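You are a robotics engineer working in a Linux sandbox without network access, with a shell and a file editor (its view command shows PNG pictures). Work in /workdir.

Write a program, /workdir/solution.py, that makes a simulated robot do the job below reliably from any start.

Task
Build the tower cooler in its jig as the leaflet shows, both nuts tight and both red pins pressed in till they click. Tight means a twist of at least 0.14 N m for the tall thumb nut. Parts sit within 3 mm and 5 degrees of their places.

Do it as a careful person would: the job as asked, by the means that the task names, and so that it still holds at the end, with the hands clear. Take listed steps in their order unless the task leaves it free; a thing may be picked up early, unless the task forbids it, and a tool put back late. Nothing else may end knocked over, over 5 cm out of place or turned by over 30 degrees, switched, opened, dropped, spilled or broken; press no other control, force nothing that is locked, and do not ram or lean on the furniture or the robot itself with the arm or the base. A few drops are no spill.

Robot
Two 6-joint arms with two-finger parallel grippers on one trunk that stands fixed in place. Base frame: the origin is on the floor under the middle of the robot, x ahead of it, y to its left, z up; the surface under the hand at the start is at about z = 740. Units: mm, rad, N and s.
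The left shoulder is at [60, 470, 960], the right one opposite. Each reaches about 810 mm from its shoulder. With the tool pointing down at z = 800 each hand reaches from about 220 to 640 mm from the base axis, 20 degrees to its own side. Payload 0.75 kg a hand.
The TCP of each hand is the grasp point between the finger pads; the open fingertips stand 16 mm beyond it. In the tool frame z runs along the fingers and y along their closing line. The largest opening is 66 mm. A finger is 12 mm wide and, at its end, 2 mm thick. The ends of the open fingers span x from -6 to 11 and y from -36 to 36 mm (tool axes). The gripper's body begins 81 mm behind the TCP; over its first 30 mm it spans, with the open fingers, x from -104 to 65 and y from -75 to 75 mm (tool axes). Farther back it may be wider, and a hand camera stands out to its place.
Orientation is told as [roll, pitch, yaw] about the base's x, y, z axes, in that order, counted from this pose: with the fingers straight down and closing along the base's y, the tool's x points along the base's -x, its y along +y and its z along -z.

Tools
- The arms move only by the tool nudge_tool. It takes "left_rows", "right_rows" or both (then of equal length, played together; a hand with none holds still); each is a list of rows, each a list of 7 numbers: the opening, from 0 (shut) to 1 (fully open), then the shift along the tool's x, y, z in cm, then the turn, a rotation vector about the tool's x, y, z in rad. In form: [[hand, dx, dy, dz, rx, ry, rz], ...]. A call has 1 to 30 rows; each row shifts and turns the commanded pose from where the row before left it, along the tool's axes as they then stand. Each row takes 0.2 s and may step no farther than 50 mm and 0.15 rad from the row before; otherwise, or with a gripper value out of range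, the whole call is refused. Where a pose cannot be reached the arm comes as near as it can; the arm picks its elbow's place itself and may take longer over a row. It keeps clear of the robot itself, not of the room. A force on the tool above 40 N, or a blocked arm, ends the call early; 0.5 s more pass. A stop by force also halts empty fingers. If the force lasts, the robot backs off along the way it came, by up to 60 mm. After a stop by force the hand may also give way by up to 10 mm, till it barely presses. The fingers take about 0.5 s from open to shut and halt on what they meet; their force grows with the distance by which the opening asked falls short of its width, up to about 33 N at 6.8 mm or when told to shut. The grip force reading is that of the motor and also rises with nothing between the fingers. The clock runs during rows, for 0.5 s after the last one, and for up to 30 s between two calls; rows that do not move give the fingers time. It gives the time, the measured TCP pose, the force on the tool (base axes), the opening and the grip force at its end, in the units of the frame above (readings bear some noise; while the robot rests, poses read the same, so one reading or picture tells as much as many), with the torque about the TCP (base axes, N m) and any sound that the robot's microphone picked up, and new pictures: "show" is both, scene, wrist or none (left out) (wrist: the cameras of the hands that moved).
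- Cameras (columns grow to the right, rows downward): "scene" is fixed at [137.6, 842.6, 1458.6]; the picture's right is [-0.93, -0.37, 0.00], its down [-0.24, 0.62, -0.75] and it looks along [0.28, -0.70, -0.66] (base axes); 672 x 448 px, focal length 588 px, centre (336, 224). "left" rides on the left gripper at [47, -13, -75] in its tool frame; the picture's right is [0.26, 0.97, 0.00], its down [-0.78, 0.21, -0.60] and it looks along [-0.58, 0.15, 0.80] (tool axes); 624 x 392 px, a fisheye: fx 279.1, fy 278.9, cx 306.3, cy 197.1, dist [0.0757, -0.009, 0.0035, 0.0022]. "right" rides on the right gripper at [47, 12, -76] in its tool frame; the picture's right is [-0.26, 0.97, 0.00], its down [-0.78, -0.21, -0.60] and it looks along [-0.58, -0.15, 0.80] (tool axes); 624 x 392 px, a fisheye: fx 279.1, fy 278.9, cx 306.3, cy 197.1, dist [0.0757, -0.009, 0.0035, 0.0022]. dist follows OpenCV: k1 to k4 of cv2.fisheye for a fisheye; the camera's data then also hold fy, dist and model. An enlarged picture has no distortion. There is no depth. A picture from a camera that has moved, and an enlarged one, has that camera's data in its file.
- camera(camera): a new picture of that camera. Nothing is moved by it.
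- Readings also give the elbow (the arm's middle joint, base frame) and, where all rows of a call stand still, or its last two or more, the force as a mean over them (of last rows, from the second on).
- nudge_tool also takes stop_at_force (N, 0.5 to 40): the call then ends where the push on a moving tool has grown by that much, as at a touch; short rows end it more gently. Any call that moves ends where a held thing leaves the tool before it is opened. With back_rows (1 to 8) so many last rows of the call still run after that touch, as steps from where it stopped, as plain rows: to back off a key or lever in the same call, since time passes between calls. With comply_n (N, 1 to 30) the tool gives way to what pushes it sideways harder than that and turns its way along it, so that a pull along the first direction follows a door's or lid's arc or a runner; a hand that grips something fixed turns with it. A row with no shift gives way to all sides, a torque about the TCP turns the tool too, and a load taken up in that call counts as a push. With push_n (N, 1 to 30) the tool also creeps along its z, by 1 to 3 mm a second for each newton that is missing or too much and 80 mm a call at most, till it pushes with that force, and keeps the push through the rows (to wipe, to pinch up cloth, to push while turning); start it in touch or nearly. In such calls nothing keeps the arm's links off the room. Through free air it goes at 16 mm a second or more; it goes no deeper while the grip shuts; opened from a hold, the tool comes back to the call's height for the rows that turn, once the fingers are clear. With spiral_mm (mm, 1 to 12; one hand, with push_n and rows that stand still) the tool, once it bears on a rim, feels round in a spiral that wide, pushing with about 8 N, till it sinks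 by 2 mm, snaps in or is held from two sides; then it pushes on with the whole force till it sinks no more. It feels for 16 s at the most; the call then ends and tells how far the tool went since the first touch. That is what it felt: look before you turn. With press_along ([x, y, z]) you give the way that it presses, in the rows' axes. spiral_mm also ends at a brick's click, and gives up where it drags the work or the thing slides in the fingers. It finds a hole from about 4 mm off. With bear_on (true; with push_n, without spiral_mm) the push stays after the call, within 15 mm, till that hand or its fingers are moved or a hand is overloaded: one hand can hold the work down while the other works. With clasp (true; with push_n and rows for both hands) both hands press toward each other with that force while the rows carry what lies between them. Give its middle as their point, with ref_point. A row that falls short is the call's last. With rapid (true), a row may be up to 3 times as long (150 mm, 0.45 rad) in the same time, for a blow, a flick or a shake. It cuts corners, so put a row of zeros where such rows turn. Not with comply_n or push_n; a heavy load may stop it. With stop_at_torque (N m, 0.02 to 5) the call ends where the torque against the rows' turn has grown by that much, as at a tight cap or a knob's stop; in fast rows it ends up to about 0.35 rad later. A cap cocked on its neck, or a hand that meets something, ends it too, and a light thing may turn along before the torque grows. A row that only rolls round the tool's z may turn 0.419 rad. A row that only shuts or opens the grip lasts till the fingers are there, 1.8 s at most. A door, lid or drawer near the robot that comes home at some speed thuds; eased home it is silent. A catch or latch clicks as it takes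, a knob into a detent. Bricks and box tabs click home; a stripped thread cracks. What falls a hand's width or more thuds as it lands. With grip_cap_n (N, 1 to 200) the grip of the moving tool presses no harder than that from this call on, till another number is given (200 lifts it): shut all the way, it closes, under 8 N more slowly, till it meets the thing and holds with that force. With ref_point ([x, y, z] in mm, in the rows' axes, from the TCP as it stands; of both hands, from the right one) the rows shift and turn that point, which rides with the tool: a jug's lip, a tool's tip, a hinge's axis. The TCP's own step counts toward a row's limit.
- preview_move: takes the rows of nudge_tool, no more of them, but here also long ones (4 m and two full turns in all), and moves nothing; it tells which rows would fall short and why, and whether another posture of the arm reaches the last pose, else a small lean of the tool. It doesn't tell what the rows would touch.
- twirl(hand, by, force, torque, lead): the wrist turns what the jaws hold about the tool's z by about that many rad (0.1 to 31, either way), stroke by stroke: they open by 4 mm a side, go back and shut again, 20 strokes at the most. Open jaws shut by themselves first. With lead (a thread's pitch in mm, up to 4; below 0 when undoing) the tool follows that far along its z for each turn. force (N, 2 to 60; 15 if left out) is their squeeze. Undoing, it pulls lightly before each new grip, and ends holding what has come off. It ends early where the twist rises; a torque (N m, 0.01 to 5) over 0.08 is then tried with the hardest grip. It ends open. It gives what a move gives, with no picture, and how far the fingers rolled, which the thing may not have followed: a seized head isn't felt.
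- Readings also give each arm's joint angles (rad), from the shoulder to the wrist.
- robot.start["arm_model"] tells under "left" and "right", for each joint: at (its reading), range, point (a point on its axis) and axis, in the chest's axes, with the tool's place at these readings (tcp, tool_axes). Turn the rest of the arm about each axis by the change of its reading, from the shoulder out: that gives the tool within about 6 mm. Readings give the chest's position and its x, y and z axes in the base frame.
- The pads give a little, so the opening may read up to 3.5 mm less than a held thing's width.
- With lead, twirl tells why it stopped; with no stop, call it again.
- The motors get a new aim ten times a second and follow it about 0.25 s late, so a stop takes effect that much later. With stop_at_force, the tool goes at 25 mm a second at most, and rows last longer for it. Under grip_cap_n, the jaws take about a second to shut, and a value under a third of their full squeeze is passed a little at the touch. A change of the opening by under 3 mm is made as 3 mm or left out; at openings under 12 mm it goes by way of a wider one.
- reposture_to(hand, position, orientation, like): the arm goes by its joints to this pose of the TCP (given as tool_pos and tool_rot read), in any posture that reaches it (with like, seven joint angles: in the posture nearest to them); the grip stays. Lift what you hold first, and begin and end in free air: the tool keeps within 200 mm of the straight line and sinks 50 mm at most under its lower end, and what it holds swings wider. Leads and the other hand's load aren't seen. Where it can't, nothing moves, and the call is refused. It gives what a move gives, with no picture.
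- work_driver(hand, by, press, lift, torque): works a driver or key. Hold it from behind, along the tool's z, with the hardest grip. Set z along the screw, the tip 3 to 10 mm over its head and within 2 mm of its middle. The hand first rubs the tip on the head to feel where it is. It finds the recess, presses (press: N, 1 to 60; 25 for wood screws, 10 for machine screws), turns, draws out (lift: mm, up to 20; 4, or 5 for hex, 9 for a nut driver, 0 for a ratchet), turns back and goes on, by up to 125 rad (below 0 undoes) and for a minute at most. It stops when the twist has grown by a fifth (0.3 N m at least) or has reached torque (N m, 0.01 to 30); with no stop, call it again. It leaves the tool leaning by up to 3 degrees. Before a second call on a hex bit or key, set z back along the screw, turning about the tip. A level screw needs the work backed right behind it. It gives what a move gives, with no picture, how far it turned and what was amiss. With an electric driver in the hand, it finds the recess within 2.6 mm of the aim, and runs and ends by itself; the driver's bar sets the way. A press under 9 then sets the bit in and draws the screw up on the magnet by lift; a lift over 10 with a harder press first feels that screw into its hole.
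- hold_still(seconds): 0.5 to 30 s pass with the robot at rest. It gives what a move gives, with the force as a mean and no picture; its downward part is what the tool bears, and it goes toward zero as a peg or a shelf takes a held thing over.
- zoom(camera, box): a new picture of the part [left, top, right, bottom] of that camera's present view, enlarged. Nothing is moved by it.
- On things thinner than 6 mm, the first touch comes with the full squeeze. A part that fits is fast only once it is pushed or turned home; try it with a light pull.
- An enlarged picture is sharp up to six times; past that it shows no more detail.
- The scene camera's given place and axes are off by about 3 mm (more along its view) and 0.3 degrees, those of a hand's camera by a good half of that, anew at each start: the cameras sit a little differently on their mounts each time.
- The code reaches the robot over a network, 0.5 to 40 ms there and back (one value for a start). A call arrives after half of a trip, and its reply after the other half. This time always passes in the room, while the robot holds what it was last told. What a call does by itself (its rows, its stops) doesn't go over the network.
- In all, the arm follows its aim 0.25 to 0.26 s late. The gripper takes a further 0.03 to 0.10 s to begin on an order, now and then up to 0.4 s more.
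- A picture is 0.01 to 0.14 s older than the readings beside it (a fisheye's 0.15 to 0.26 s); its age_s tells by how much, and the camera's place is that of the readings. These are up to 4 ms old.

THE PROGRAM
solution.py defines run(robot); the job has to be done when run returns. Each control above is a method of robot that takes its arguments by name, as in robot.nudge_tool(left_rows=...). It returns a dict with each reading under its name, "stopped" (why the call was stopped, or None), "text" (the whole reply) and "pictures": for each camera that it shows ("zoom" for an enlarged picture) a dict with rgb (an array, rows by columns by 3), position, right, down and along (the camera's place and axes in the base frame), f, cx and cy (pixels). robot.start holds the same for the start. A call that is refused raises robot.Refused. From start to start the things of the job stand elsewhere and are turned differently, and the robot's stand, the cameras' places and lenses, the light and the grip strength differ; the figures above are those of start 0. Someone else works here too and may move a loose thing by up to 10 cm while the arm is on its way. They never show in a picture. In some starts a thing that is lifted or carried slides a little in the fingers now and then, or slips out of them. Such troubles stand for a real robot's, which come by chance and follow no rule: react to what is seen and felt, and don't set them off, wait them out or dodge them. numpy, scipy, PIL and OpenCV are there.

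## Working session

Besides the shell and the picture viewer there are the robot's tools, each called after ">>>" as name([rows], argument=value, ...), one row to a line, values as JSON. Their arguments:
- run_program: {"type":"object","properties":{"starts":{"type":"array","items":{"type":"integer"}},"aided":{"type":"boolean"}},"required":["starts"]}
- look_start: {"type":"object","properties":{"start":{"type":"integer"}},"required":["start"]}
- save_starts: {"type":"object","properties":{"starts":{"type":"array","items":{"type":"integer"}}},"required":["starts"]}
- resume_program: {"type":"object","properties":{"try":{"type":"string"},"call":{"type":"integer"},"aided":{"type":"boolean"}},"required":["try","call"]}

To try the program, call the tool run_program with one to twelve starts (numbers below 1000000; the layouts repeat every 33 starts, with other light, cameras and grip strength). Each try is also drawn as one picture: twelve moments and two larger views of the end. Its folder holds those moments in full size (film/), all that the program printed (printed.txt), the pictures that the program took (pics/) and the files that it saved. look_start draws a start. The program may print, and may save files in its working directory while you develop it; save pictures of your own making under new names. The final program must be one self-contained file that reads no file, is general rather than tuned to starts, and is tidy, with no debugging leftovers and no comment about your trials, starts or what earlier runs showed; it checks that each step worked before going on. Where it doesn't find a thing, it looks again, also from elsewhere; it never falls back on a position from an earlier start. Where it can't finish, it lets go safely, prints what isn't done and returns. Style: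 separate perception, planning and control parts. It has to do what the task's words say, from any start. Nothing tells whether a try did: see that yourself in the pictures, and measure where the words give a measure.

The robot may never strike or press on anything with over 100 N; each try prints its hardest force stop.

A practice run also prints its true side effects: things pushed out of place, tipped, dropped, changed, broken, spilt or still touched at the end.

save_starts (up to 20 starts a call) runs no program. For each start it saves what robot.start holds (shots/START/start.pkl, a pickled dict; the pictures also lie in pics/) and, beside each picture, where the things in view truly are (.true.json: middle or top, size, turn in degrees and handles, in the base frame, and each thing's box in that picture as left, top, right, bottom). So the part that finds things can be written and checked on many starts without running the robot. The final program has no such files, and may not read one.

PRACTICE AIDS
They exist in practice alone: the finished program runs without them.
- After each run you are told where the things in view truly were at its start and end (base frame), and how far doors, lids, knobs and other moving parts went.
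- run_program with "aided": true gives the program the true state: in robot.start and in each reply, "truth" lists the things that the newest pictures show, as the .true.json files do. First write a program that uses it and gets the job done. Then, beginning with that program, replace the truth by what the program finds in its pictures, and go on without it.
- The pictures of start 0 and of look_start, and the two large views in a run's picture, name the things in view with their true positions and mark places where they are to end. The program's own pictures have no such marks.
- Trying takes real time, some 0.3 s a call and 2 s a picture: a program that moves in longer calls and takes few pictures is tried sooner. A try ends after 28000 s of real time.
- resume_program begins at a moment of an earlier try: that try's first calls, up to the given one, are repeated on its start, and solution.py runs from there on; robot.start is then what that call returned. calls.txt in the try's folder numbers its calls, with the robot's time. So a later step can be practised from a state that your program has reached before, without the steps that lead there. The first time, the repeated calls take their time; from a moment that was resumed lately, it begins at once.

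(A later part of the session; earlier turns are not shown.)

View /workdir/v/a.png

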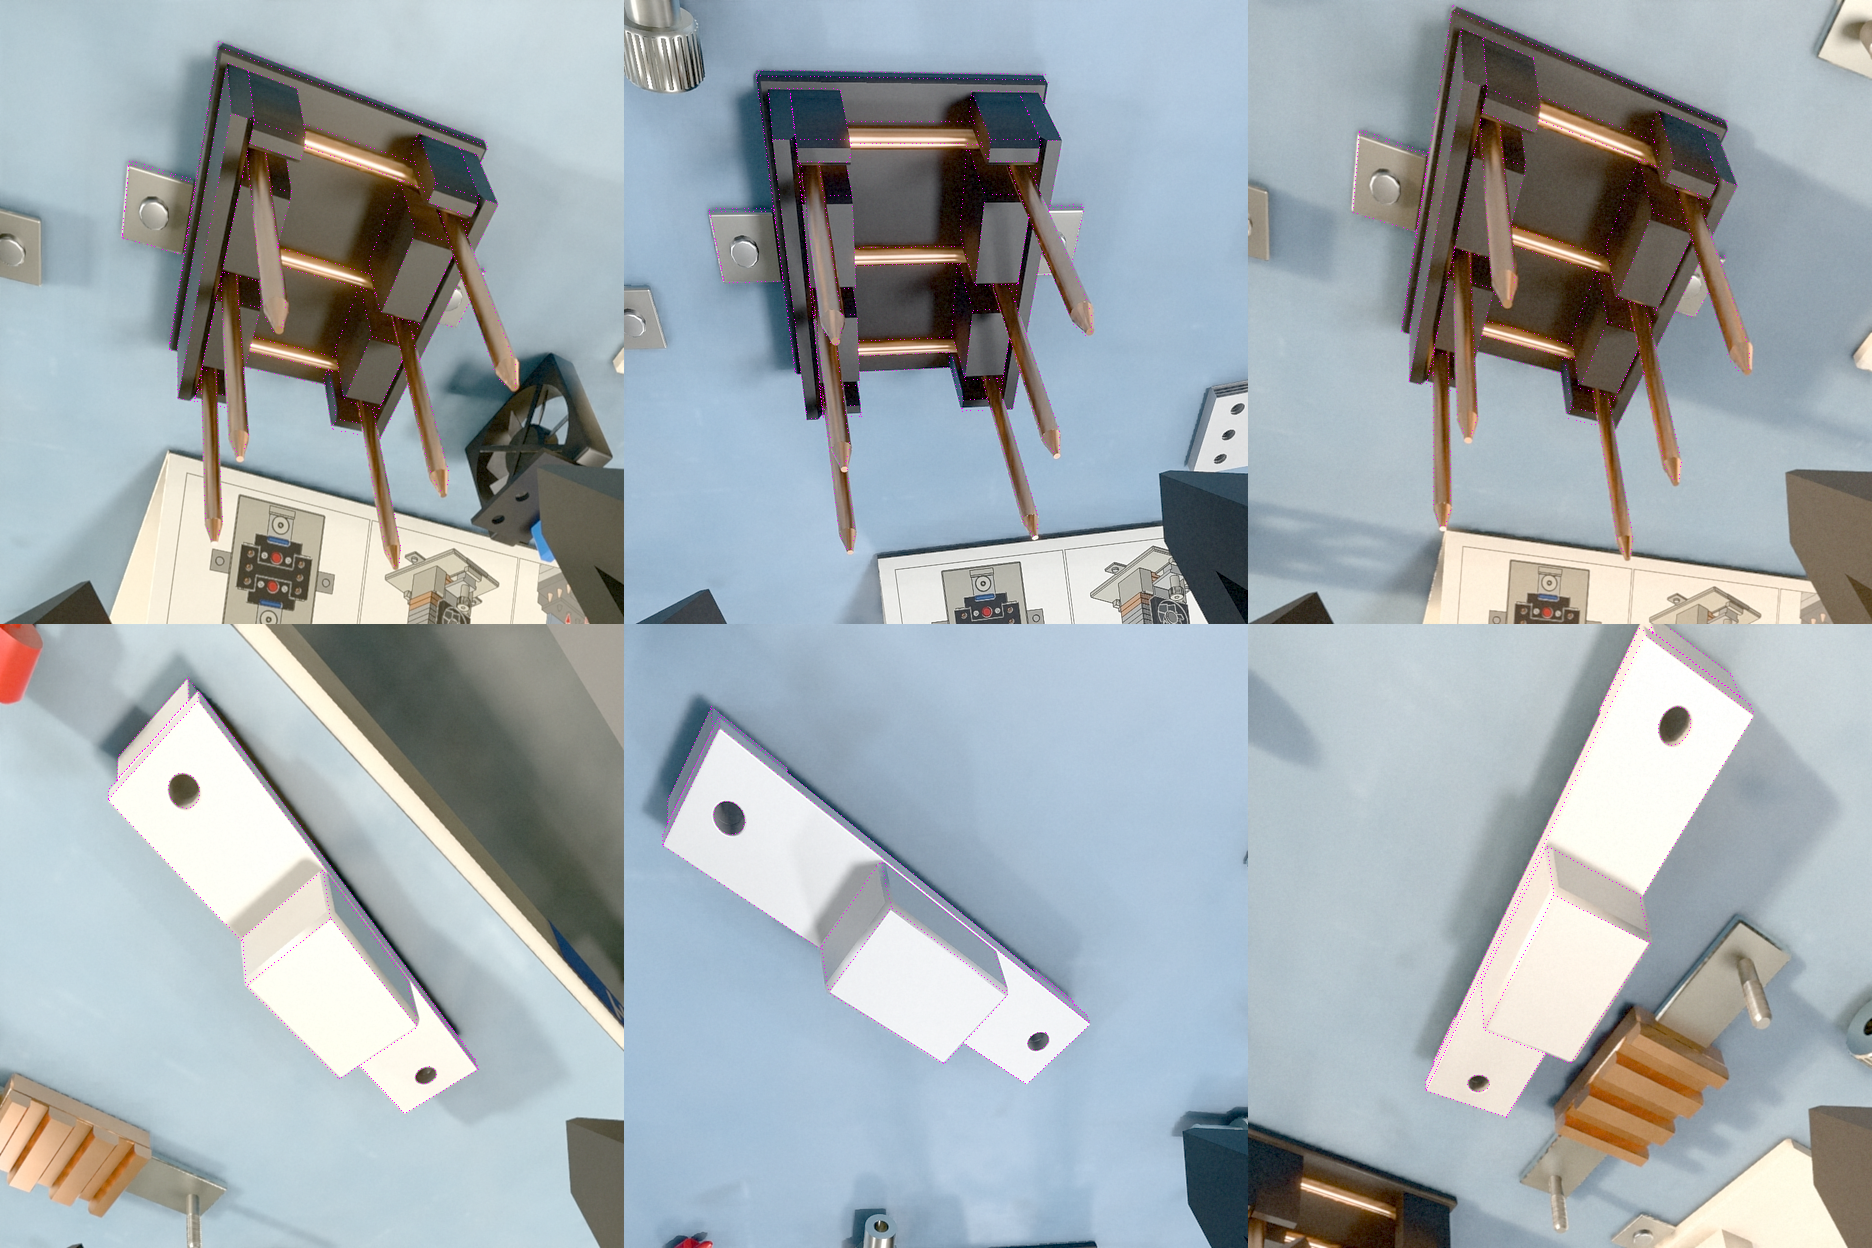

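```bash
cd /workdir && ls -la . src dev && cat src/a_geometry.py
```

```text
.:
total 48
drwxr-xr-x  9 agent agent 4096 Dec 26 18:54 .
drwxr-xr-x 22 root  root  4096 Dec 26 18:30 ..
drwxr-xr-x  2 agent agent 4096 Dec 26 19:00 dev
drwxr-xr-x  2 agent agent 4096 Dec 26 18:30 pics
drwxr-xr-x  8 agent agent 4096 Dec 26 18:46 runs
drwxr-xr-x 22 agent agent 4096 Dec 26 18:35 shots
-rw-r--r--  1 agent agent 5723 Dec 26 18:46 solution.py
drwxr-xr-x  2 agent agent 4096 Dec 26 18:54 src
drwxr-xr-x  3 agent agent 4096 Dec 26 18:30 start0
drwxr-xr-x  2 agent agent 4096 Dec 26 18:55 v

dev:
total 468
drwxr-xr-x 2 agent agent  4096 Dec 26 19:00 .
drwxr-xr-x 9 agent agent  4096 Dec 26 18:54 ..
-rw-r--r-- 1 agent agent 17747 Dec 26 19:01 fit_al.pkl
-rw-r--r-- 1 agent agent 43220 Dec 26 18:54 fit_base.pkl
-rw-r--r-- 1 agent agent 21338 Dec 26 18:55 fit_block.pkl
-rw-r--r-- 1 agent agent 43335 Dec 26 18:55 fit_bridge.pkl
-rw-r--r-- 1 agent agent 32423 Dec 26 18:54 fit_cover.pkl
-rw-r--r-- 1 agent agent 32140 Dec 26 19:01 fit_cu.pkl
-rw-r--r-- 1 agent agent 39850 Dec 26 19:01 fit_fan.pkl
-rw-r--r-- 1 agent agent 97640 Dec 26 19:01 fit_jig.pkl
-rw-r--r-- 1 agent agent 32099 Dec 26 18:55 fit_nut.pkl
-rw-r--r-- 1 agent agent 43535 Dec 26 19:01 fit_rack.pkl
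-rw-r--r-- 1 agent agent  1945 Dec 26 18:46 kin0.py
-rw-r--r-- 1 agent agent  2360 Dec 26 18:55 kinfit.py
-rw-r--r-- 1 agent agent  1150 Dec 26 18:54 lib.py
-rw-r--r-- 1 agent agent  2308 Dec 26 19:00 m2.py
-rw-r--r-- 1 agent agent  1224 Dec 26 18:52 meas.py
-rw-r--r-- 1 agent agent  1131 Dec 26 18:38 mont.py
-rw-r--r-- 1 agent agent   988 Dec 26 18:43 ortho.py
-rw-r--r-- 1 agent agent  4342 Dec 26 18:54 shapefit.py
-rw-r--r-- 1 agent agent  4462 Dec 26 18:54 shapes0.py
-rw-r--r-- 1 agent agent  1080 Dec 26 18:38 stitch.py
-rw-r--r-- 1 agent agent   994 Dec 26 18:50 vw.py

src:
total 28
drwxr-xr-x 2 agent agent 4096 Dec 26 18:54 .
drwxr-xr-x 9 agent agent 4096 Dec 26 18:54 ..
-rw-r--r-- 1 agent agent 8693 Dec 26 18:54 a_geometry.py
-rw-r--r-- 1 agent agent 7651 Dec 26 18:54 d_edges.py
import itertools

import cv2
import numpy as np
from scipy.spatial import ConvexHull
from scipy.spatial.transform import Rotation

cv2.setNumThreads(1)

# =====================================================================================
# Geometry (mm, rad; a pose is a 4 x 4 matrix)
# =====================================================================================

TABLE = 740.0
UP = np.array([0.0, 0.0, 1.0])
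rad = np.radians


def rot_x(a):
    c, s = np.cos(a), np.sin(a)
    return np.array([[1.0, 0, 0], [0, c, -s], [0, s, c]])


def rot_y(a):
    c, s = np.cos(a), np.sin(a)
    return np.array([[c, 0, s], [0, 1.0, 0], [-s, 0, c]])


def rot_z(a):
    c, s = np.cos(a), np.sin(a)
    return np.array([[c, -s, 0], [s, c, 0], [0, 0, 1.0]])


def rot_vec(v):
    return cv2.Rodrigues(np.asarray(v, float))[0]


def vec_of(R):
    return Rotation.from_matrix(R).as_rotvec()


def pose(R=None, p=(0, 0, 0)):
    T = np.eye(4)
    if R is not None:
        T[:3, :3] = R
    T[:3, 3] = p
    return T


def shift(x=0.0, y=0.0, z=0.0):
    return pose(None, (x, y, z))


def inv(T):
    return pose(T[:3, :3].T, -T[:3, :3].T @ T[:3, 3])


def carry(T, points):
    return np.asarray(points) @ T[:3, :3].T + T[:3, 3]


def step(v):
    """The pose of a small step: a shift and a rotation vector."""
    return pose(rot_vec(v[3:]), v[:3])


def gap(A, B):
    """The step, in A's axes, that leads from A to B."""
    D = inv(A) @ B
    return np.r_[D[:3, 3], vec_of(D[:3, :3])]


def blend(A, B, t):
    return A @ step(gap(A, B) * t)


def skew(v):
    return np.array([[0, -v[2], v[1]], [v[2], 0, -v[0]], [-v[1], v[0], 0]])


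def adjoint(T):
    """Turns a step told in T's own axes into one told in the axes that T is given in."""
    R = T[:3, :3]
    return np.block([[R, skew(T[:3, 3]) @ R], [np.zeros((3, 3)), R]])


def norm(v):
    return float(np.linalg.norm(v))


def unit(v):
    return np.asarray(v, float) / (np.linalg.norm(v, axis=-1, keepdims=True) + 1e-12)


def wrap(a):
    return (a + np.pi) % (2 * np.pi) - np.pi


def across(axis):
    """Two unit vectors at right angles to the axis and to each other."""
    u = unit(np.cross(axis, (1.0, 0, 0) if abs(axis[0]) < 0.9 else (0, 1.0, 0)))
    return u, np.cross(axis, u)


def spread(shift_mm, turn_deg):
    """The covariance of a step with these standard deviations."""
    return np.diag(np.r_[np.ones(3) * shift_mm, rad(np.ones(3) * turn_deg)] ** 2)


class Shape:
    """A rigid body: convex solids that hide and block, and the outlines that a camera sees."""

    FACES = 14

    def __init__(self):
        self.hulls, self.lines, self.rods = [], [], []

    def hull(self, points):
        self.hulls.append(np.asarray(points, float))
        return self

    def line(self, *points):
        self.lines += [(a, b) for a, b in zip(points, points[1:])]
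        return self

    def prism(self, outline, axis, lo, hi, open_below=False, drawn=True):
        """A convex outline pushed along an axis; open_below leaves out its lowest edges."""
        a, b = (np.insert(np.array(outline, float), axis, v, axis=1) for v in (lo, hi))
        floor = min(a[:, 2].min(), b[:, 2].min())
        for p, q in zip(np.r_[a, b, a], np.r_[np.roll(a, 1, 0), np.roll(b, 1, 0), b]):
            if drawn and not (open_below and max(p[2], q[2]) < floor + 1e-6):
                self.line(p, q)
        return self.hull(np.r_[a, b])

    def box(self, x, y, z, **how):
        """Each extent is a pair of limits, or a half width about the middle."""
        x, y, z = ((-v, v) if np.isscalar(v) else v for v in (x, y, z))
        return self.prism([(x[0], y[0]), (x[1], y[0]), (x[1], y[1]), (x[0], y[1])], 2, *z, **how)

    def ring(self, centre, radius, axis=(0, 0, 1.0), sides=16):
        u, v = across(unit(axis))
        a = np.linspace(0, 2 * np.pi, sides + 1)[:, None]
        radius = radius / np.cos(np.pi / sides)
        return self.line(*(np.array(centre) + radius * (np.cos(a) * u + np.sin(a) * v)))

    def rod(self, a, b, radius, end_radius=None):
        """A cylinder or cone, whose outline depends on the view."""
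        a, b = np.array(a, float), np.array(b, float)
        end_radius = radius if end_radius is None else end_radius
        self.rods.append(np.r_[a, b, radius, end_radius])
        u, v = across(unit(b - a))
        t = np.linspace(0, 2 * np.pi, 12, endpoint=False)[:, None]
        ring = np.cos(t) * u + np.sin(t) * v
        return self.hull(np.r_[a + radius * ring, b + end_radius * ring])

    def add(self, other, T):
        self.hulls += [carry(T, h) for h in other.hulls]
        self.lines += [(carry(T, a), carry(T, b)) for a, b in other.lines]
        self.rods += [np.r_[carry(T, r[:3]), carry(T, r[3:6]), r[6:]] for r in other.rods]
        return self

    def done(self):
        """Work out the face planes, the bounds and a cloud of points on the surface."""
        self.segments = np.array(self.lines, float).reshape(-1, 2, 3)
        self.planes = np.tile([0, 0, 0, -1e4], (len(self.hulls), self.FACES, 1)).astype(float)
        cloud = []
        for planes, corners in zip(self.planes, self.hulls):
            hull = ConvexHull(corners)
            faces = hull.equations[np.unique(hull.equations.round(2) + 0.0, axis=0, return_index=True)[1]]
            planes[:len(faces)] = faces[:self.FACES]
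            pairs = np.unique(np.sort(hull.simplices[:, [0, 1, 1, 2, 2, 0]].reshape(-1, 2)), axis=0)
            cloud += [np.linspace(a, b, int(norm(b - a) / 3) + 2) for a, b in corners[pairs]]
        cloud = np.concatenate(cloud)
        self.cloud = cloud[np.unique((cloud / 3.5).round(), axis=0, return_index=True)[1]]
        self.corners = np.concatenate(self.hulls)
        self.lows = np.array([h.min(0) for h in self.hulls])
        self.highs = np.array([h.max(0) for h in self.hulls])
        self.middle = (self.lows.min(0) + self.highs.max(0)) / 2
        self.radius = float(np.linalg.norm(self.corners - self.middle, axis=1).max())
        return self

    def outline(self, eye):
        """All straight pieces of edges and of the rods' contours, seen from the eye."""
        if not self.rods:
            return self.segments
        rods = np.array(self.rods)
        a, b = rods[:, :3], rods[:, 3:6]
        axis = unit(b - a)
        to_eye = eye - a - axis * ((eye - a) * axis).sum(1, keepdims=True)
        away = np.linalg.norm(to_eye, axis=1, keepdims=True) + 1e-9
        taper = (rods[:, 7:] - rods[:, 6:7]) / np.linalg.norm(b - a, axis=1, keepdims=True)
        c = np.clip((rods[:, 6:7] + taper * ((eye - a) * axis).sum(1, keepdims=True)) / away, -1, 1)
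        sides = [(c * to_eye + s * np.sqrt(1 - c * c) * np.cross(axis, to_eye)) / away for s in (1, -1)]
        pieces = [np.stack([a + rods[:, 6:7] * n, b + rods[:, 7:] * n], 1) for n in sides]
        return np.concatenate([self.segments, *pieces])

    def hides(self, eye, points, margin=-0.2):
        """Which of the points the solids, grown by the margin, hide from the eye."""
        hidden = np.zeros(len(points), bool)
        rays = points - eye
        rays[np.abs(rays) < 1e-6] = 1e-6
        t0 = (self.lows[:, None] - margin - eye) / rays
        t1 = (self.highs[:, None] + margin - eye) / rays
        enter, leave = np.minimum(t0, t1).max(2), np.maximum(t0, t1).min(2)
        solid, ray = np.nonzero((enter < leave) & (enter < 1) & (leave > 0))
        if len(ray):
            planes = self.planes[solid]
            height = planes[..., :3] @ eye + planes[..., 3] - margin
            slope = np.einsum("ijk,ik->ij", planes[..., :3], rays[ray])
            slope[np.abs(slope) < 1e-9] = 1e-9
            t = -height / slope
            enter = np.where(slope < 0, t, 0).max(1)
            leave = np.where(slope > 0, t, 1).min(1)
            hidden[ray[np.maximum(enter, 0) < np.minimum(leave, 1)]] = True
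        return hidden

    def distance(self, points, limit):
        """About the least distance of the points from the solids, up to the limit."""
        points = points[((points > self.lows.min(0) - limit) & (points < self.highs.max(0) + limit)).all(1)]
        near = ((points > self.lows[:, None] - limit) & (points < self.highs[:, None] + limit)).all(2)
        solid, point = np.nonzero(near)
        if not len(point):
            return limit
        planes = self.planes[solid]
        heights = np.einsum("ijk,ik->ij", planes[..., :3], points[point]) + planes[..., 3]
        boxed = np.maximum(self.lows[solid] - points[point], points[point] - self.highs[solid])
        outside = np.where(boxed.max(1) > 0, np.linalg.norm(np.maximum(boxed, 0), axis=1), -np.inf)
        return min(limit, float(np.maximum(heights.max(1), outside).min()))
```

```bash
cd /workdir && cat src/d_edges.py && cat dev/lib.py && cat dev/shapes0.py && cat dev/kin0.py
```

```text
# =====================================================================================
# Perception: fitting shapes to the edges of a picture
# =====================================================================================

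class View:
    """A pinhole picture. `at` is where its camera is thought to be, in the base frame."""

    BINS = 8

    def __init__(self, picture, at):
        self.rgb = picture["rgb"]
        self.f, self.centre = picture["f"], np.array([picture["cx"], picture["cy"]]) - 0.5
        self.size = np.array(self.rgb.shape[1::-1])
        self.at = at
        self.screens = []
        self.tone = cv2.GaussianBlur(np.sqrt((self.rgb.astype(np.float32) + 6) / 261), (0, 0), 0.8)
        self._maps = {}

    def pixels(self, points):
        """Where points, given in the camera's axes, show."""
        return points[..., :2] / np.maximum(points[..., 2:], 1.0) * self.f + self.centre

    def project(self, points):
        return self.pixels(carry(inv(self.at), points))

    def inside(self, uv, border=3):
        return ((uv > border) & (uv < self.size - 1 - border)).all(-1)

    def on_level(self, uv, z):
        """The point at height z that shows at the pixel."""
        ray = np.insert((np.asarray(uv, float) - self.centre) / self.f, 2, 1.0, axis=-1) @ self.at[:3, :3].T
        return self.at[:3, 3] + ray * (z - self.at[2, 3]) / np.minimum(ray[..., 2:], -0.05)

    def edge_maps(self, scale):
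        """For each edge direction, how clearly such an edge passes near each coarse pixel."""
        if scale not in self._maps:
            tone = cv2.resize(self.tone, None, fx=1 / scale, fy=1 / scale, interpolation=cv2.INTER_AREA)
            gx, gy = (cv2.Sobel(tone, cv2.CV_32F, *d, scale=1 / 8) for d in ((1, 0), (0, 1)))
            c, s = (gx * gx - gy * gy).sum(2), 2 * (gx * gy).sum(2)
            power = np.hypot(c, s) + 1e-9
            clear = power / (power + 0.035 ** 2)
            maps = []
            for a in np.arange(self.BINS) * 2 * np.pi / self.BINS:
                agree = np.maximum((c * np.float32(np.cos(a)) + s * np.float32(np.sin(a))) / power, 0)
                response = cv2.GaussianBlur(clear * agree ** 3, (0, 0), 0.8)
                maps.append(response - 0.6 * cv2.GaussianBlur(response, (0, 0), 4))
            self._maps[scale] = np.array(maps)
        return self._maps[scale]


def edge_samples(view, shape, T, others=(), count=500, pitch=3.0):
    """Points on the shape's visible outline (its own axes), their pixels and the edge normals.

    T is the shape's pose in the camera's axes; `others` lists (shape, pose, margin) in those axes."""
    eye = inv(T)[:3, 3]
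    pieces = shape.outline(eye)
    ends = carry(T, pieces)
    length = np.linalg.norm(np.diff(view.pixels(ends), axis=1)[:, 0], axis=1)
    length = np.minimum(length, 1500) * (ends[..., 2].min(1) > 15)
    total = np.cumsum(length)
    marks = np.arange(0.5, total[-1], max(pitch, total[-1] / (3 * count)))
    index = np.searchsorted(total, marks)
    t = 1 - (total[index] - marks) / length[index]
    along = pieces[index, 1] - pieces[index, 0]
    points = pieces[index, 0] + t[:, None] * along
    seen = carry(T, points)
    uv = view.pixels(seen)
    keep = np.flatnonzero(view.inside(uv))
    keep = keep[~shape.hides(eye, points[keep])]
    for other, U, margin in (*view.screens, *others):
        if len(keep):
            back = inv(U)
            keep = keep[~other.hides(back[:3, 3], carry(back, seen[keep]), margin)]
    if len(keep) > count:
        keep = keep[np.linspace(0, len(keep) - 1, count).astype(int)]
    tangent = unit(view.pixels(carry(T, points[keep] + 0.01 * unit(along[keep]))) - uv[keep])
    return points[keep], uv[keep], tangent[:, ::-1] * (1, -1), (index[keep], t[keep])


def edge_peaks(view, uv, normals, reach, most=4):
    """The offsets and strengths of the clearest edges across each sample."""
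    offsets = np.arange(-reach - 2, reach + 3, dtype=float)
    profile = 0
    for side in (-1.3, 0, 1.3):
        at = (uv + side * normals[:, ::-1] * (1, -1))[:, None] + offsets[:, None] * normals[:, None]
        profile = profile + cv2.remap(view.tone, at.astype(np.float32), None, cv2.INTER_LINEAR,
                                      borderMode=cv2.BORDER_REPLICATE)
    slope = np.linalg.norm(profile[:, 2:] - profile[:, :-2], axis=2) / 6
    before, here, after = slope[:, :-2], slope[:, 1:-1], slope[:, 2:]
    strength = np.where((here > before) & (here >= after), here, 0)
    place = offsets[2:-2] + np.clip(0.5 * (before - after) / np.minimum(before - 2 * here + after, -1e-6), -.5, .5)
    best = np.argsort(-strength, axis=1)[:, :most]
    strength = np.take_along_axis(strength, best, 1) ** 2
    return np.take_along_axis(place, best, 1), strength / (strength + 0.02 ** 2)


def edge_slopes(view, T, points, normals):
    """How far each sample moves across its edge for a small step of the shape."""
    seen = carry(T, points)
    g = np.c_[normals, -(normals * seen[:, :2]).sum(1) / seen[:, 2]] * view.f / seen[:, 2:] @ T[:3, :3]
    return np.c_[g, np.cross(points, g)]


class Fit:
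    """A fitted pose in the camera's axes, what the picture tells of it, and how well it matches."""

    def __init__(self, T, info=None, score=0.0, samples=0):
        self.T, self.score, self.samples = T, score, samples
        self.info = np.zeros((6, 6)) if info is None else info


def fit_edges(view, shape, T, doubt, others=(), reach=8, prior=None):
    """Move the shape from T, within the covariance `doubt`, till its outline lies on the picture's edges."""
    prior = T if prior is None else prior
    pull = np.linalg.inv(doubt)
    for window in [r for r in (24, 12, 6) if r < 1.5 * reach] + [3]:
        points, uv, normals, _ = edge_samples(view, shape, T, others)
        if len(points) < 12:
            return Fit(T)
        place, strength = edge_peaks(view, uv, normals, window + 1)
        for sigma in window * np.array([0.6, 0.45, 0.33, 0.25, 0.25]):
            moved = ((view.pixels(carry(T, points)) - uv) * normals).sum(1)
            miss = place - moved[:, None]
            weight = strength * np.exp(-0.5 * (miss / sigma) ** 2)
            share = weight / (weight.sum(1, keepdims=True) + 0.15)
            J = edge_slopes(view, T, points, normals)
            trust = min(1.0, 60 / len(points)) / max(sigma, 0.75) ** 2
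            info = J.T @ (J * share.sum(1)[:, None]) * trust
            push = J.T @ (share * miss).sum(1) * trust
            T = T @ step(np.linalg.solve(info + pull, push - pull @ gap(prior, T)))
    return Fit(T, info, float((strength * np.exp(-0.5 * (miss / 1.1) ** 2)).max(1).mean()), len(points))


def slide_match(view, uv, normals, reach, scale):
    """The best shift of the samples within reach (pixels) on the coarse edge maps, and its score."""
    maps = view.edge_maps(scale)
    r = int(np.ceil(reach / scale))
    bins = np.round(np.arctan2(normals[:, 1], normals[:, 0]) * view.BINS / np.pi).astype(int) % view.BINS
    xy = np.round((uv + 0.5) / scale - 0.5).astype(int)
    lo, hi = xy.min(0) - r, xy.max(0) + r + 1
    size = np.array(maps.shape[:0:-1])
    a, b = np.maximum(lo, 0), np.minimum(hi, size)
    patch = np.zeros((view.BINS, *(hi - lo)[::-1]), np.float32)
    patch[:, a[1] - lo[1]:b[1] - lo[1], a[0] - lo[0]:b[0] - lo[0]] = maps[:, a[1]:b[1], a[0]:b[0]]
    windows = np.lib.stride_tricks.sliding_window_view(patch, (2 * r + 1, 2 * r + 1), (1, 2))
    total = windows[bins, xy[:, 1] - lo[1] - r, xy[:, 0] - lo[0] - r].mean(0)
    row, col = np.unravel_index(total.argmax(), total.shape)
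    return np.array([col - r, row - r]) * scale, float(total[row, col])
import glob, os, pickle, sys, time
os.environ['OPENBLAS_NUM_THREADS']='1'
for _f in sorted(glob.glob('/workdir/src/*.py')): exec(compile(open(_f).read(),_f,'exec'))
np.set_printoptions(precision=2,suppress=True,linewidth=200)
def mont(ims,n,fn,scale=1):
    H=max(i.shape[0] for i in ims); W=max(i.shape[1] for i in ims)
    ims=[np.pad(i,((0,H-i.shape[0]),(0,W-i.shape[1]),(0,0))) for i in ims]
    while len(ims)%n: ims.append(ims[0]*0)
    m=np.vstack([np.hstack(ims[i:i+n]) for i in range(0,len(ims),n)])
    if scale!=1: m=cv2.resize(m,None,fx=scale,fy=scale,interpolation=cv2.INTER_AREA if scale<1 else cv2.INTER_CUBIC)
    cv2.imwrite(fn,m[...,::-1])
def gam(im,g=0.6): return (255*(im/255.)**g).astype('u1')
def campose(p): 
    R=np.array([p['right'],p['down'],p['along']]).T; u,_,v=np.linalg.svd(R); return pose(u@v,p['position'])
def draw(im,view,shape,T,others=(),col=(255,0,255),k=1):
    P,uv,n,_=edge_samples(view,shape,T,others,count=1500,pitch=4/k)
    for u in (uv+.5)*k-.5:
        x,y=int(round(u[0])),int(round(u[1])); im[y,x]=col
    return im
def load5(s): return pickle.load(open(f'/workdir/runs/005_start{s}/data.pkl','rb'))
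from lib import *
def mirror(S,half):
    return S.add(half,pose()).add(half,pose(rot_z(np.pi)))
def jig(p):
    h=Shape()
    h.prism([(p['s0'],p['pz']),(p['s1'],p['pz']),(p['s1'],p['sz']),(p['s0']+p['sc'],p['sz']),(p['s0'],p['sz']-p['sd'])],1,-p['sy'],p['sy'])
    h.prism([(p['w0'],p['pz']),(p['w1'],p['pz']),(p['w1'],p['wz']),(p['w0'],p['wz'])],0,-p['wx'],p['wx'])
    c,d,z,g=p['tc'],p['td'],p['tz'],p['g']
    for a,b,ca,cb in [(-p['wx'],-16-g,0,c),(-16+g,-g,c,c),(g,16-g,c,c),(16+g,p['wx'],c,0)]:
        o=[(a,p['pz']),(b,p['pz'])]+([(b,z-d)] if cb else [])+[(b-cb,z),(a+ca,z)]+([(a,z-d)] if ca else [])
        h.prism(o,1,p['t0'],p['w0'])
    h.box(p['bx'],(p['py'],p['by']),(0,p['bz']))
    return mirror(Shape(),h).box(p['px'],p['py'],(0,p['pz']))
JIG=dict(px=80,py=55,pz=6,s0=66.6,s1=76,sz=14,sc=3,sd=4,sy=14,w0=36.7,w1=41.5,wz=47,wx=27,tc=2,td=4,tz=46,g=3.4,t0=20.6,bx=12,by=78,bz=2)
def pack(p):
    S=Shape().box(p['x'],45,(0,p['z']))
    for x in (-1,0,1):
        for y in (-1,1): S.ring((x*p['hx'],y*p['hy'],p['z']),p['r'])
    return S
PACK=dict(x=25,z=9,hx=16,hy=33,r=3.6)
def cover(p):
    S=pack(p)
    for x in (-1,1):
        S.ring((x*p['qx'],0,p['z']),p['qr'])
        for y in (-1,1): S.rod((x*p['qx'],y*p['qy'],p['z']),(x*p['qx'],y*p['qy'],p['z1']),p['pr']).rod((x*p['qx'],y*p['qy'],p['z1']),(x*p['qx'],y*p['qy'],16),p['pr'],1.)
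    return S
COVER=dict(x=25,z=8,hx=16,hy=33,r=3.6,qx=17,qy=15,qr=2.8,pr=2.4,z1=13)
def base(p):
    S=Shape().box(p['cx'],20,(0,p['cz']),drawn=False)
    h=Shape().box((p['cx'],66),p['sy'],(0,p['sz']))
    x=p['stx']; h.rod((x,0,p['sz']),(x,0,30),p['r']).ring((x,0,31),p['r']-.7)
    g,z,c,d=p['g'],p['rz'],p['c'],p['d']
    for a,b,ca,cb in [(g,16-g,c,c),(16+g,p['cx'],c,0)]:
        o=[(a,p['cz']),(b,p['cz'])]+([(b,z-d)] if cb else [])+[(b-cb,z),(a+ca,z),(a,z-d)]
        h.prism(o,1,-20,20)
    for y in (20,-20): h.line((0,y,0),(p['cx'],y,0),(p['cx'],y,p['cz']))
    return mirror(S,h)
BASE=dict(cx=25,cz=8,sy=12,sz=3,stx=55,r=2.5,g=3.4,rz=12,c=1.2,d=1.5)
def bridge(p):
    S=Shape().box(66,p['y'],(p['z0'],p['z1']))
    h=Shape().box((p['f0'],p['f1']),p['fy'],(0,p['z0'])).ring((p['hx'],0,p['z1']),p['r'])
    S.box(p['bx'],p['by'],(p['z1'],p['bz']))
    return mirror(S,h)
BRIDGE=dict(y=15,z0=12,z1=16,f0=46,f1=66,fy=12,hx=55,r=3.5,bx=20,by=13,bz=36)
def fan(p):
    # origin under the middle of the frame; the lip points along -x
    S=Shape().box(p['t'],30,(0,p['z0'])).box((-p['lx'],p['l1']),p['ly'],(p['z1'],p['z2'])).box((p['n0'],p['l1']),p['ly'],(p['z0'],p['z1']),drawn=False)
    S.box((p['b0'],p['b1']),p['by'],(p['z2'],p['bz']))
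    for y in (-1,0,1): S.ring((-p['hx'],y*p['hy'],p['z2']),p['r'])
    for x in (-1,1): S.ring((x*p['t'],0,30),p['R'],(1,0,0),32)
    return S
FAN=dict(t=7.5,z0=60,lx=25,l1=7.5,ly=21,z1=63,z2=66,n0=-7.5,b0=1.5,b1=7.5,by=13,bz=82,hx=17,hy=15,r=2.8,R=28)
def nut(p):
    S=Shape().rod((0,0,0),(0,0,p['z']),p['r']).ring((0,0,0),p['r']).rod((0,0,p['z']+.8),(0,0,32.2),p['R'])
    S.ring((0,0,p['z']+.8),p['R']).ring((0,0,32.2),p['R']).ring((0,0,33),p['h']).ring((0,0,0),p['h'])
    return S
NUT=dict(z=19,r=6.5,R=10.7,h=3)
def pipe(p):
    S=Shape(); z=p['z']; b=p['b']; y=p['y']
    for s in (-1,1):
        S.rod((0,s*y,3+b),(0,s*y,z),p['r']).rod((0,s*y,z),(0,s*y,p['top']),p['r'],p['tr'])
        arc=[(0,s*(y-b+b*np.sin(a)),3+b-b*np.cos(a)) for a in np.linspace(0,np.pi/2,4)]
        for u,v in zip(arc,arc[1:]): S.rod(u,v,p['r'])
    return S.rod((0,b-y,3),(0,y-b,3),p['r'])
PIPE=dict(z=100,b=12,y=33,r=3,top=109,tr=.8)
def rack(p):
    h=Shape().box(p['wx'],(p['w0'],p['w1']),(p['pz'],p['wz'])).box(12,(p['py'],p['by']),(0,2))
    g=p['g']
    for a,b in [(-p['wx'],-37-g),(-37+g,-g),(g,37-g),(37+g,p['wx'])]: h.box((a,b),(p['t0'],p['w0']),(p['pz'],p['tz']))
    S=mirror(Shape(),h).box(p['px'],p['py'],(0,p['pz']))
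    for x in ('x0','x1','x2'): S.add(pipe(p),shift(p[x],0,p['pz']))
    return S
RACK=dict(px=50,py=45,pz=4,wx=47,w0=37,w1=42,wz=34,by=68,g=4,t0=20,tz=34,x0=-37,x1=1,x2=37,**PIPE)
def block(p):
    h=Shape().box(12,(p['y'],p['by']),(0,2)).ring((0,p['hy'],p['z']),p['r'])
    return mirror(Shape(),h).box(p['x'],p['y'],(0,p['z']))
BLOCK=dict(x=12,y=37,z=14,hy=20,r=3,by=60)
def pin(p):
    S=Shape().rod((0,0,0),(0,0,p['z1']),p['tr'],p['r']).rod((0,0,p['z1']),(0,0,p['z']),p['r']).rod((0,0,p['z']+1),(0,0,p['top']-1),p['R'])
    return S.ring((0,0,p['z']+1),p['R']).ring((0,0,p['top']-1),p['R'])
PIN=dict(z1=4,tr=1,r=2.4,z=11,top=26,R=7.5)
import numpy as np, pickle, time, os
import cv2
from scipy.spatial.transform import Rotation as Rot
R0=np.diag([-1.,1,-1])
SIDE={'left':-1,'right':1}
def rz(a): c,s=np.cos(a),np.sin(a); return np.array([[c,-s,0],[s,c,0],[0,0,1.]])
def ry(a): c,s=np.cos(a),np.sin(a); return np.array([[c,0,s],[0,1.,0],[-s,0,c]])
def rx(a): c,s=np.cos(a),np.sin(a); return np.array([[1.,0,0],[0,c,-s],[0,s,c]])
def TT(R,p):
    T=np.eye(4); T[:3,:3]=R; T[:3,3]=p; return T
UP=np.hypot(300,60); OFF=np.arctan2(60,300)
def fk(h,q):
    s=SIDE[h]; S=np.array([60,-470*s,960.])
    A=rz(s*q[0]); E=S+A@ry(q[1])@[60,0,300.]
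    B=A@ry(q[1]+q[2]); W=E+B@[0,0,300.]
    R=B@rz(s*q[3])@ry(q[4])@rz(s*q[5])
    return TT(R,W+200*R[:,2])
def ik(h,T):
    s=SIDE[h]; S=np.array([60,-470*s,960.])
    w=T[:3,3]-200*T[:3,2]-S; d=np.linalg.norm(w)
    if d>600: return None
    az=np.arctan2(w[1],w[0]); el=np.arctan2(np.hypot(w[0],w[1]),w[2])
    a=np.arccos((UP**2+d*d-300**2)/(2*UP*d)); b=np.pi-np.arccos((UP**2+300**2-d*d)/(2*UP*300))
    q2=el-a-OFF; q3=b+OFF
    M=(rz(az)@ry(q2+q3)).T@T[:3,:3]
    q5=np.arccos(np.clip(M[2,2],-1,1)); q4=np.arctan2(M[1,2],M[0,2]); q6=np.arctan2(M[2,1],-M[2,0])
    q=np.array([s*az,q2,q3,s*q4,q5,s*q6])
    if abs(q[3])>2.9 or q5>2.15 or abs(q[5])>2.95 or q2>1.2: return None
    return q
def rpy(R): return Rot.from_matrix(R@R0.T).as_euler('xyz')
def readpose(r,h): return TT(Rot.from_euler('xyz',r[h+'_tool_rot']).as_matrix()@R0,r[h+'_tool_pos'])
def rep(robot,h,T):
    q=ik(h,T)
    return robot.reposture_to(hand=h,position=[float(x) for x in T[:3,3]],orientation=[float(x) for x in rpy(T[:3,:3])],like=[float(x) for x in np.insert(q,2,0)])
def fish(t,p):
    t=np.atleast_2d(t); r=np.hypot(*t.T)+1e-9; th=np.arctan(r); k=p['dist']
    td=th*(1+k[0]*th**2+k[1]*th**4+k[2]*th**6+k[3]*th**8)
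    return t*(td/r)[:,None]*[p['f'],p['fy']]+[p['cx'],p['cy']]
def strip(r): return {k:v for k,v in r.items() if k not in('pictures','text')}
```

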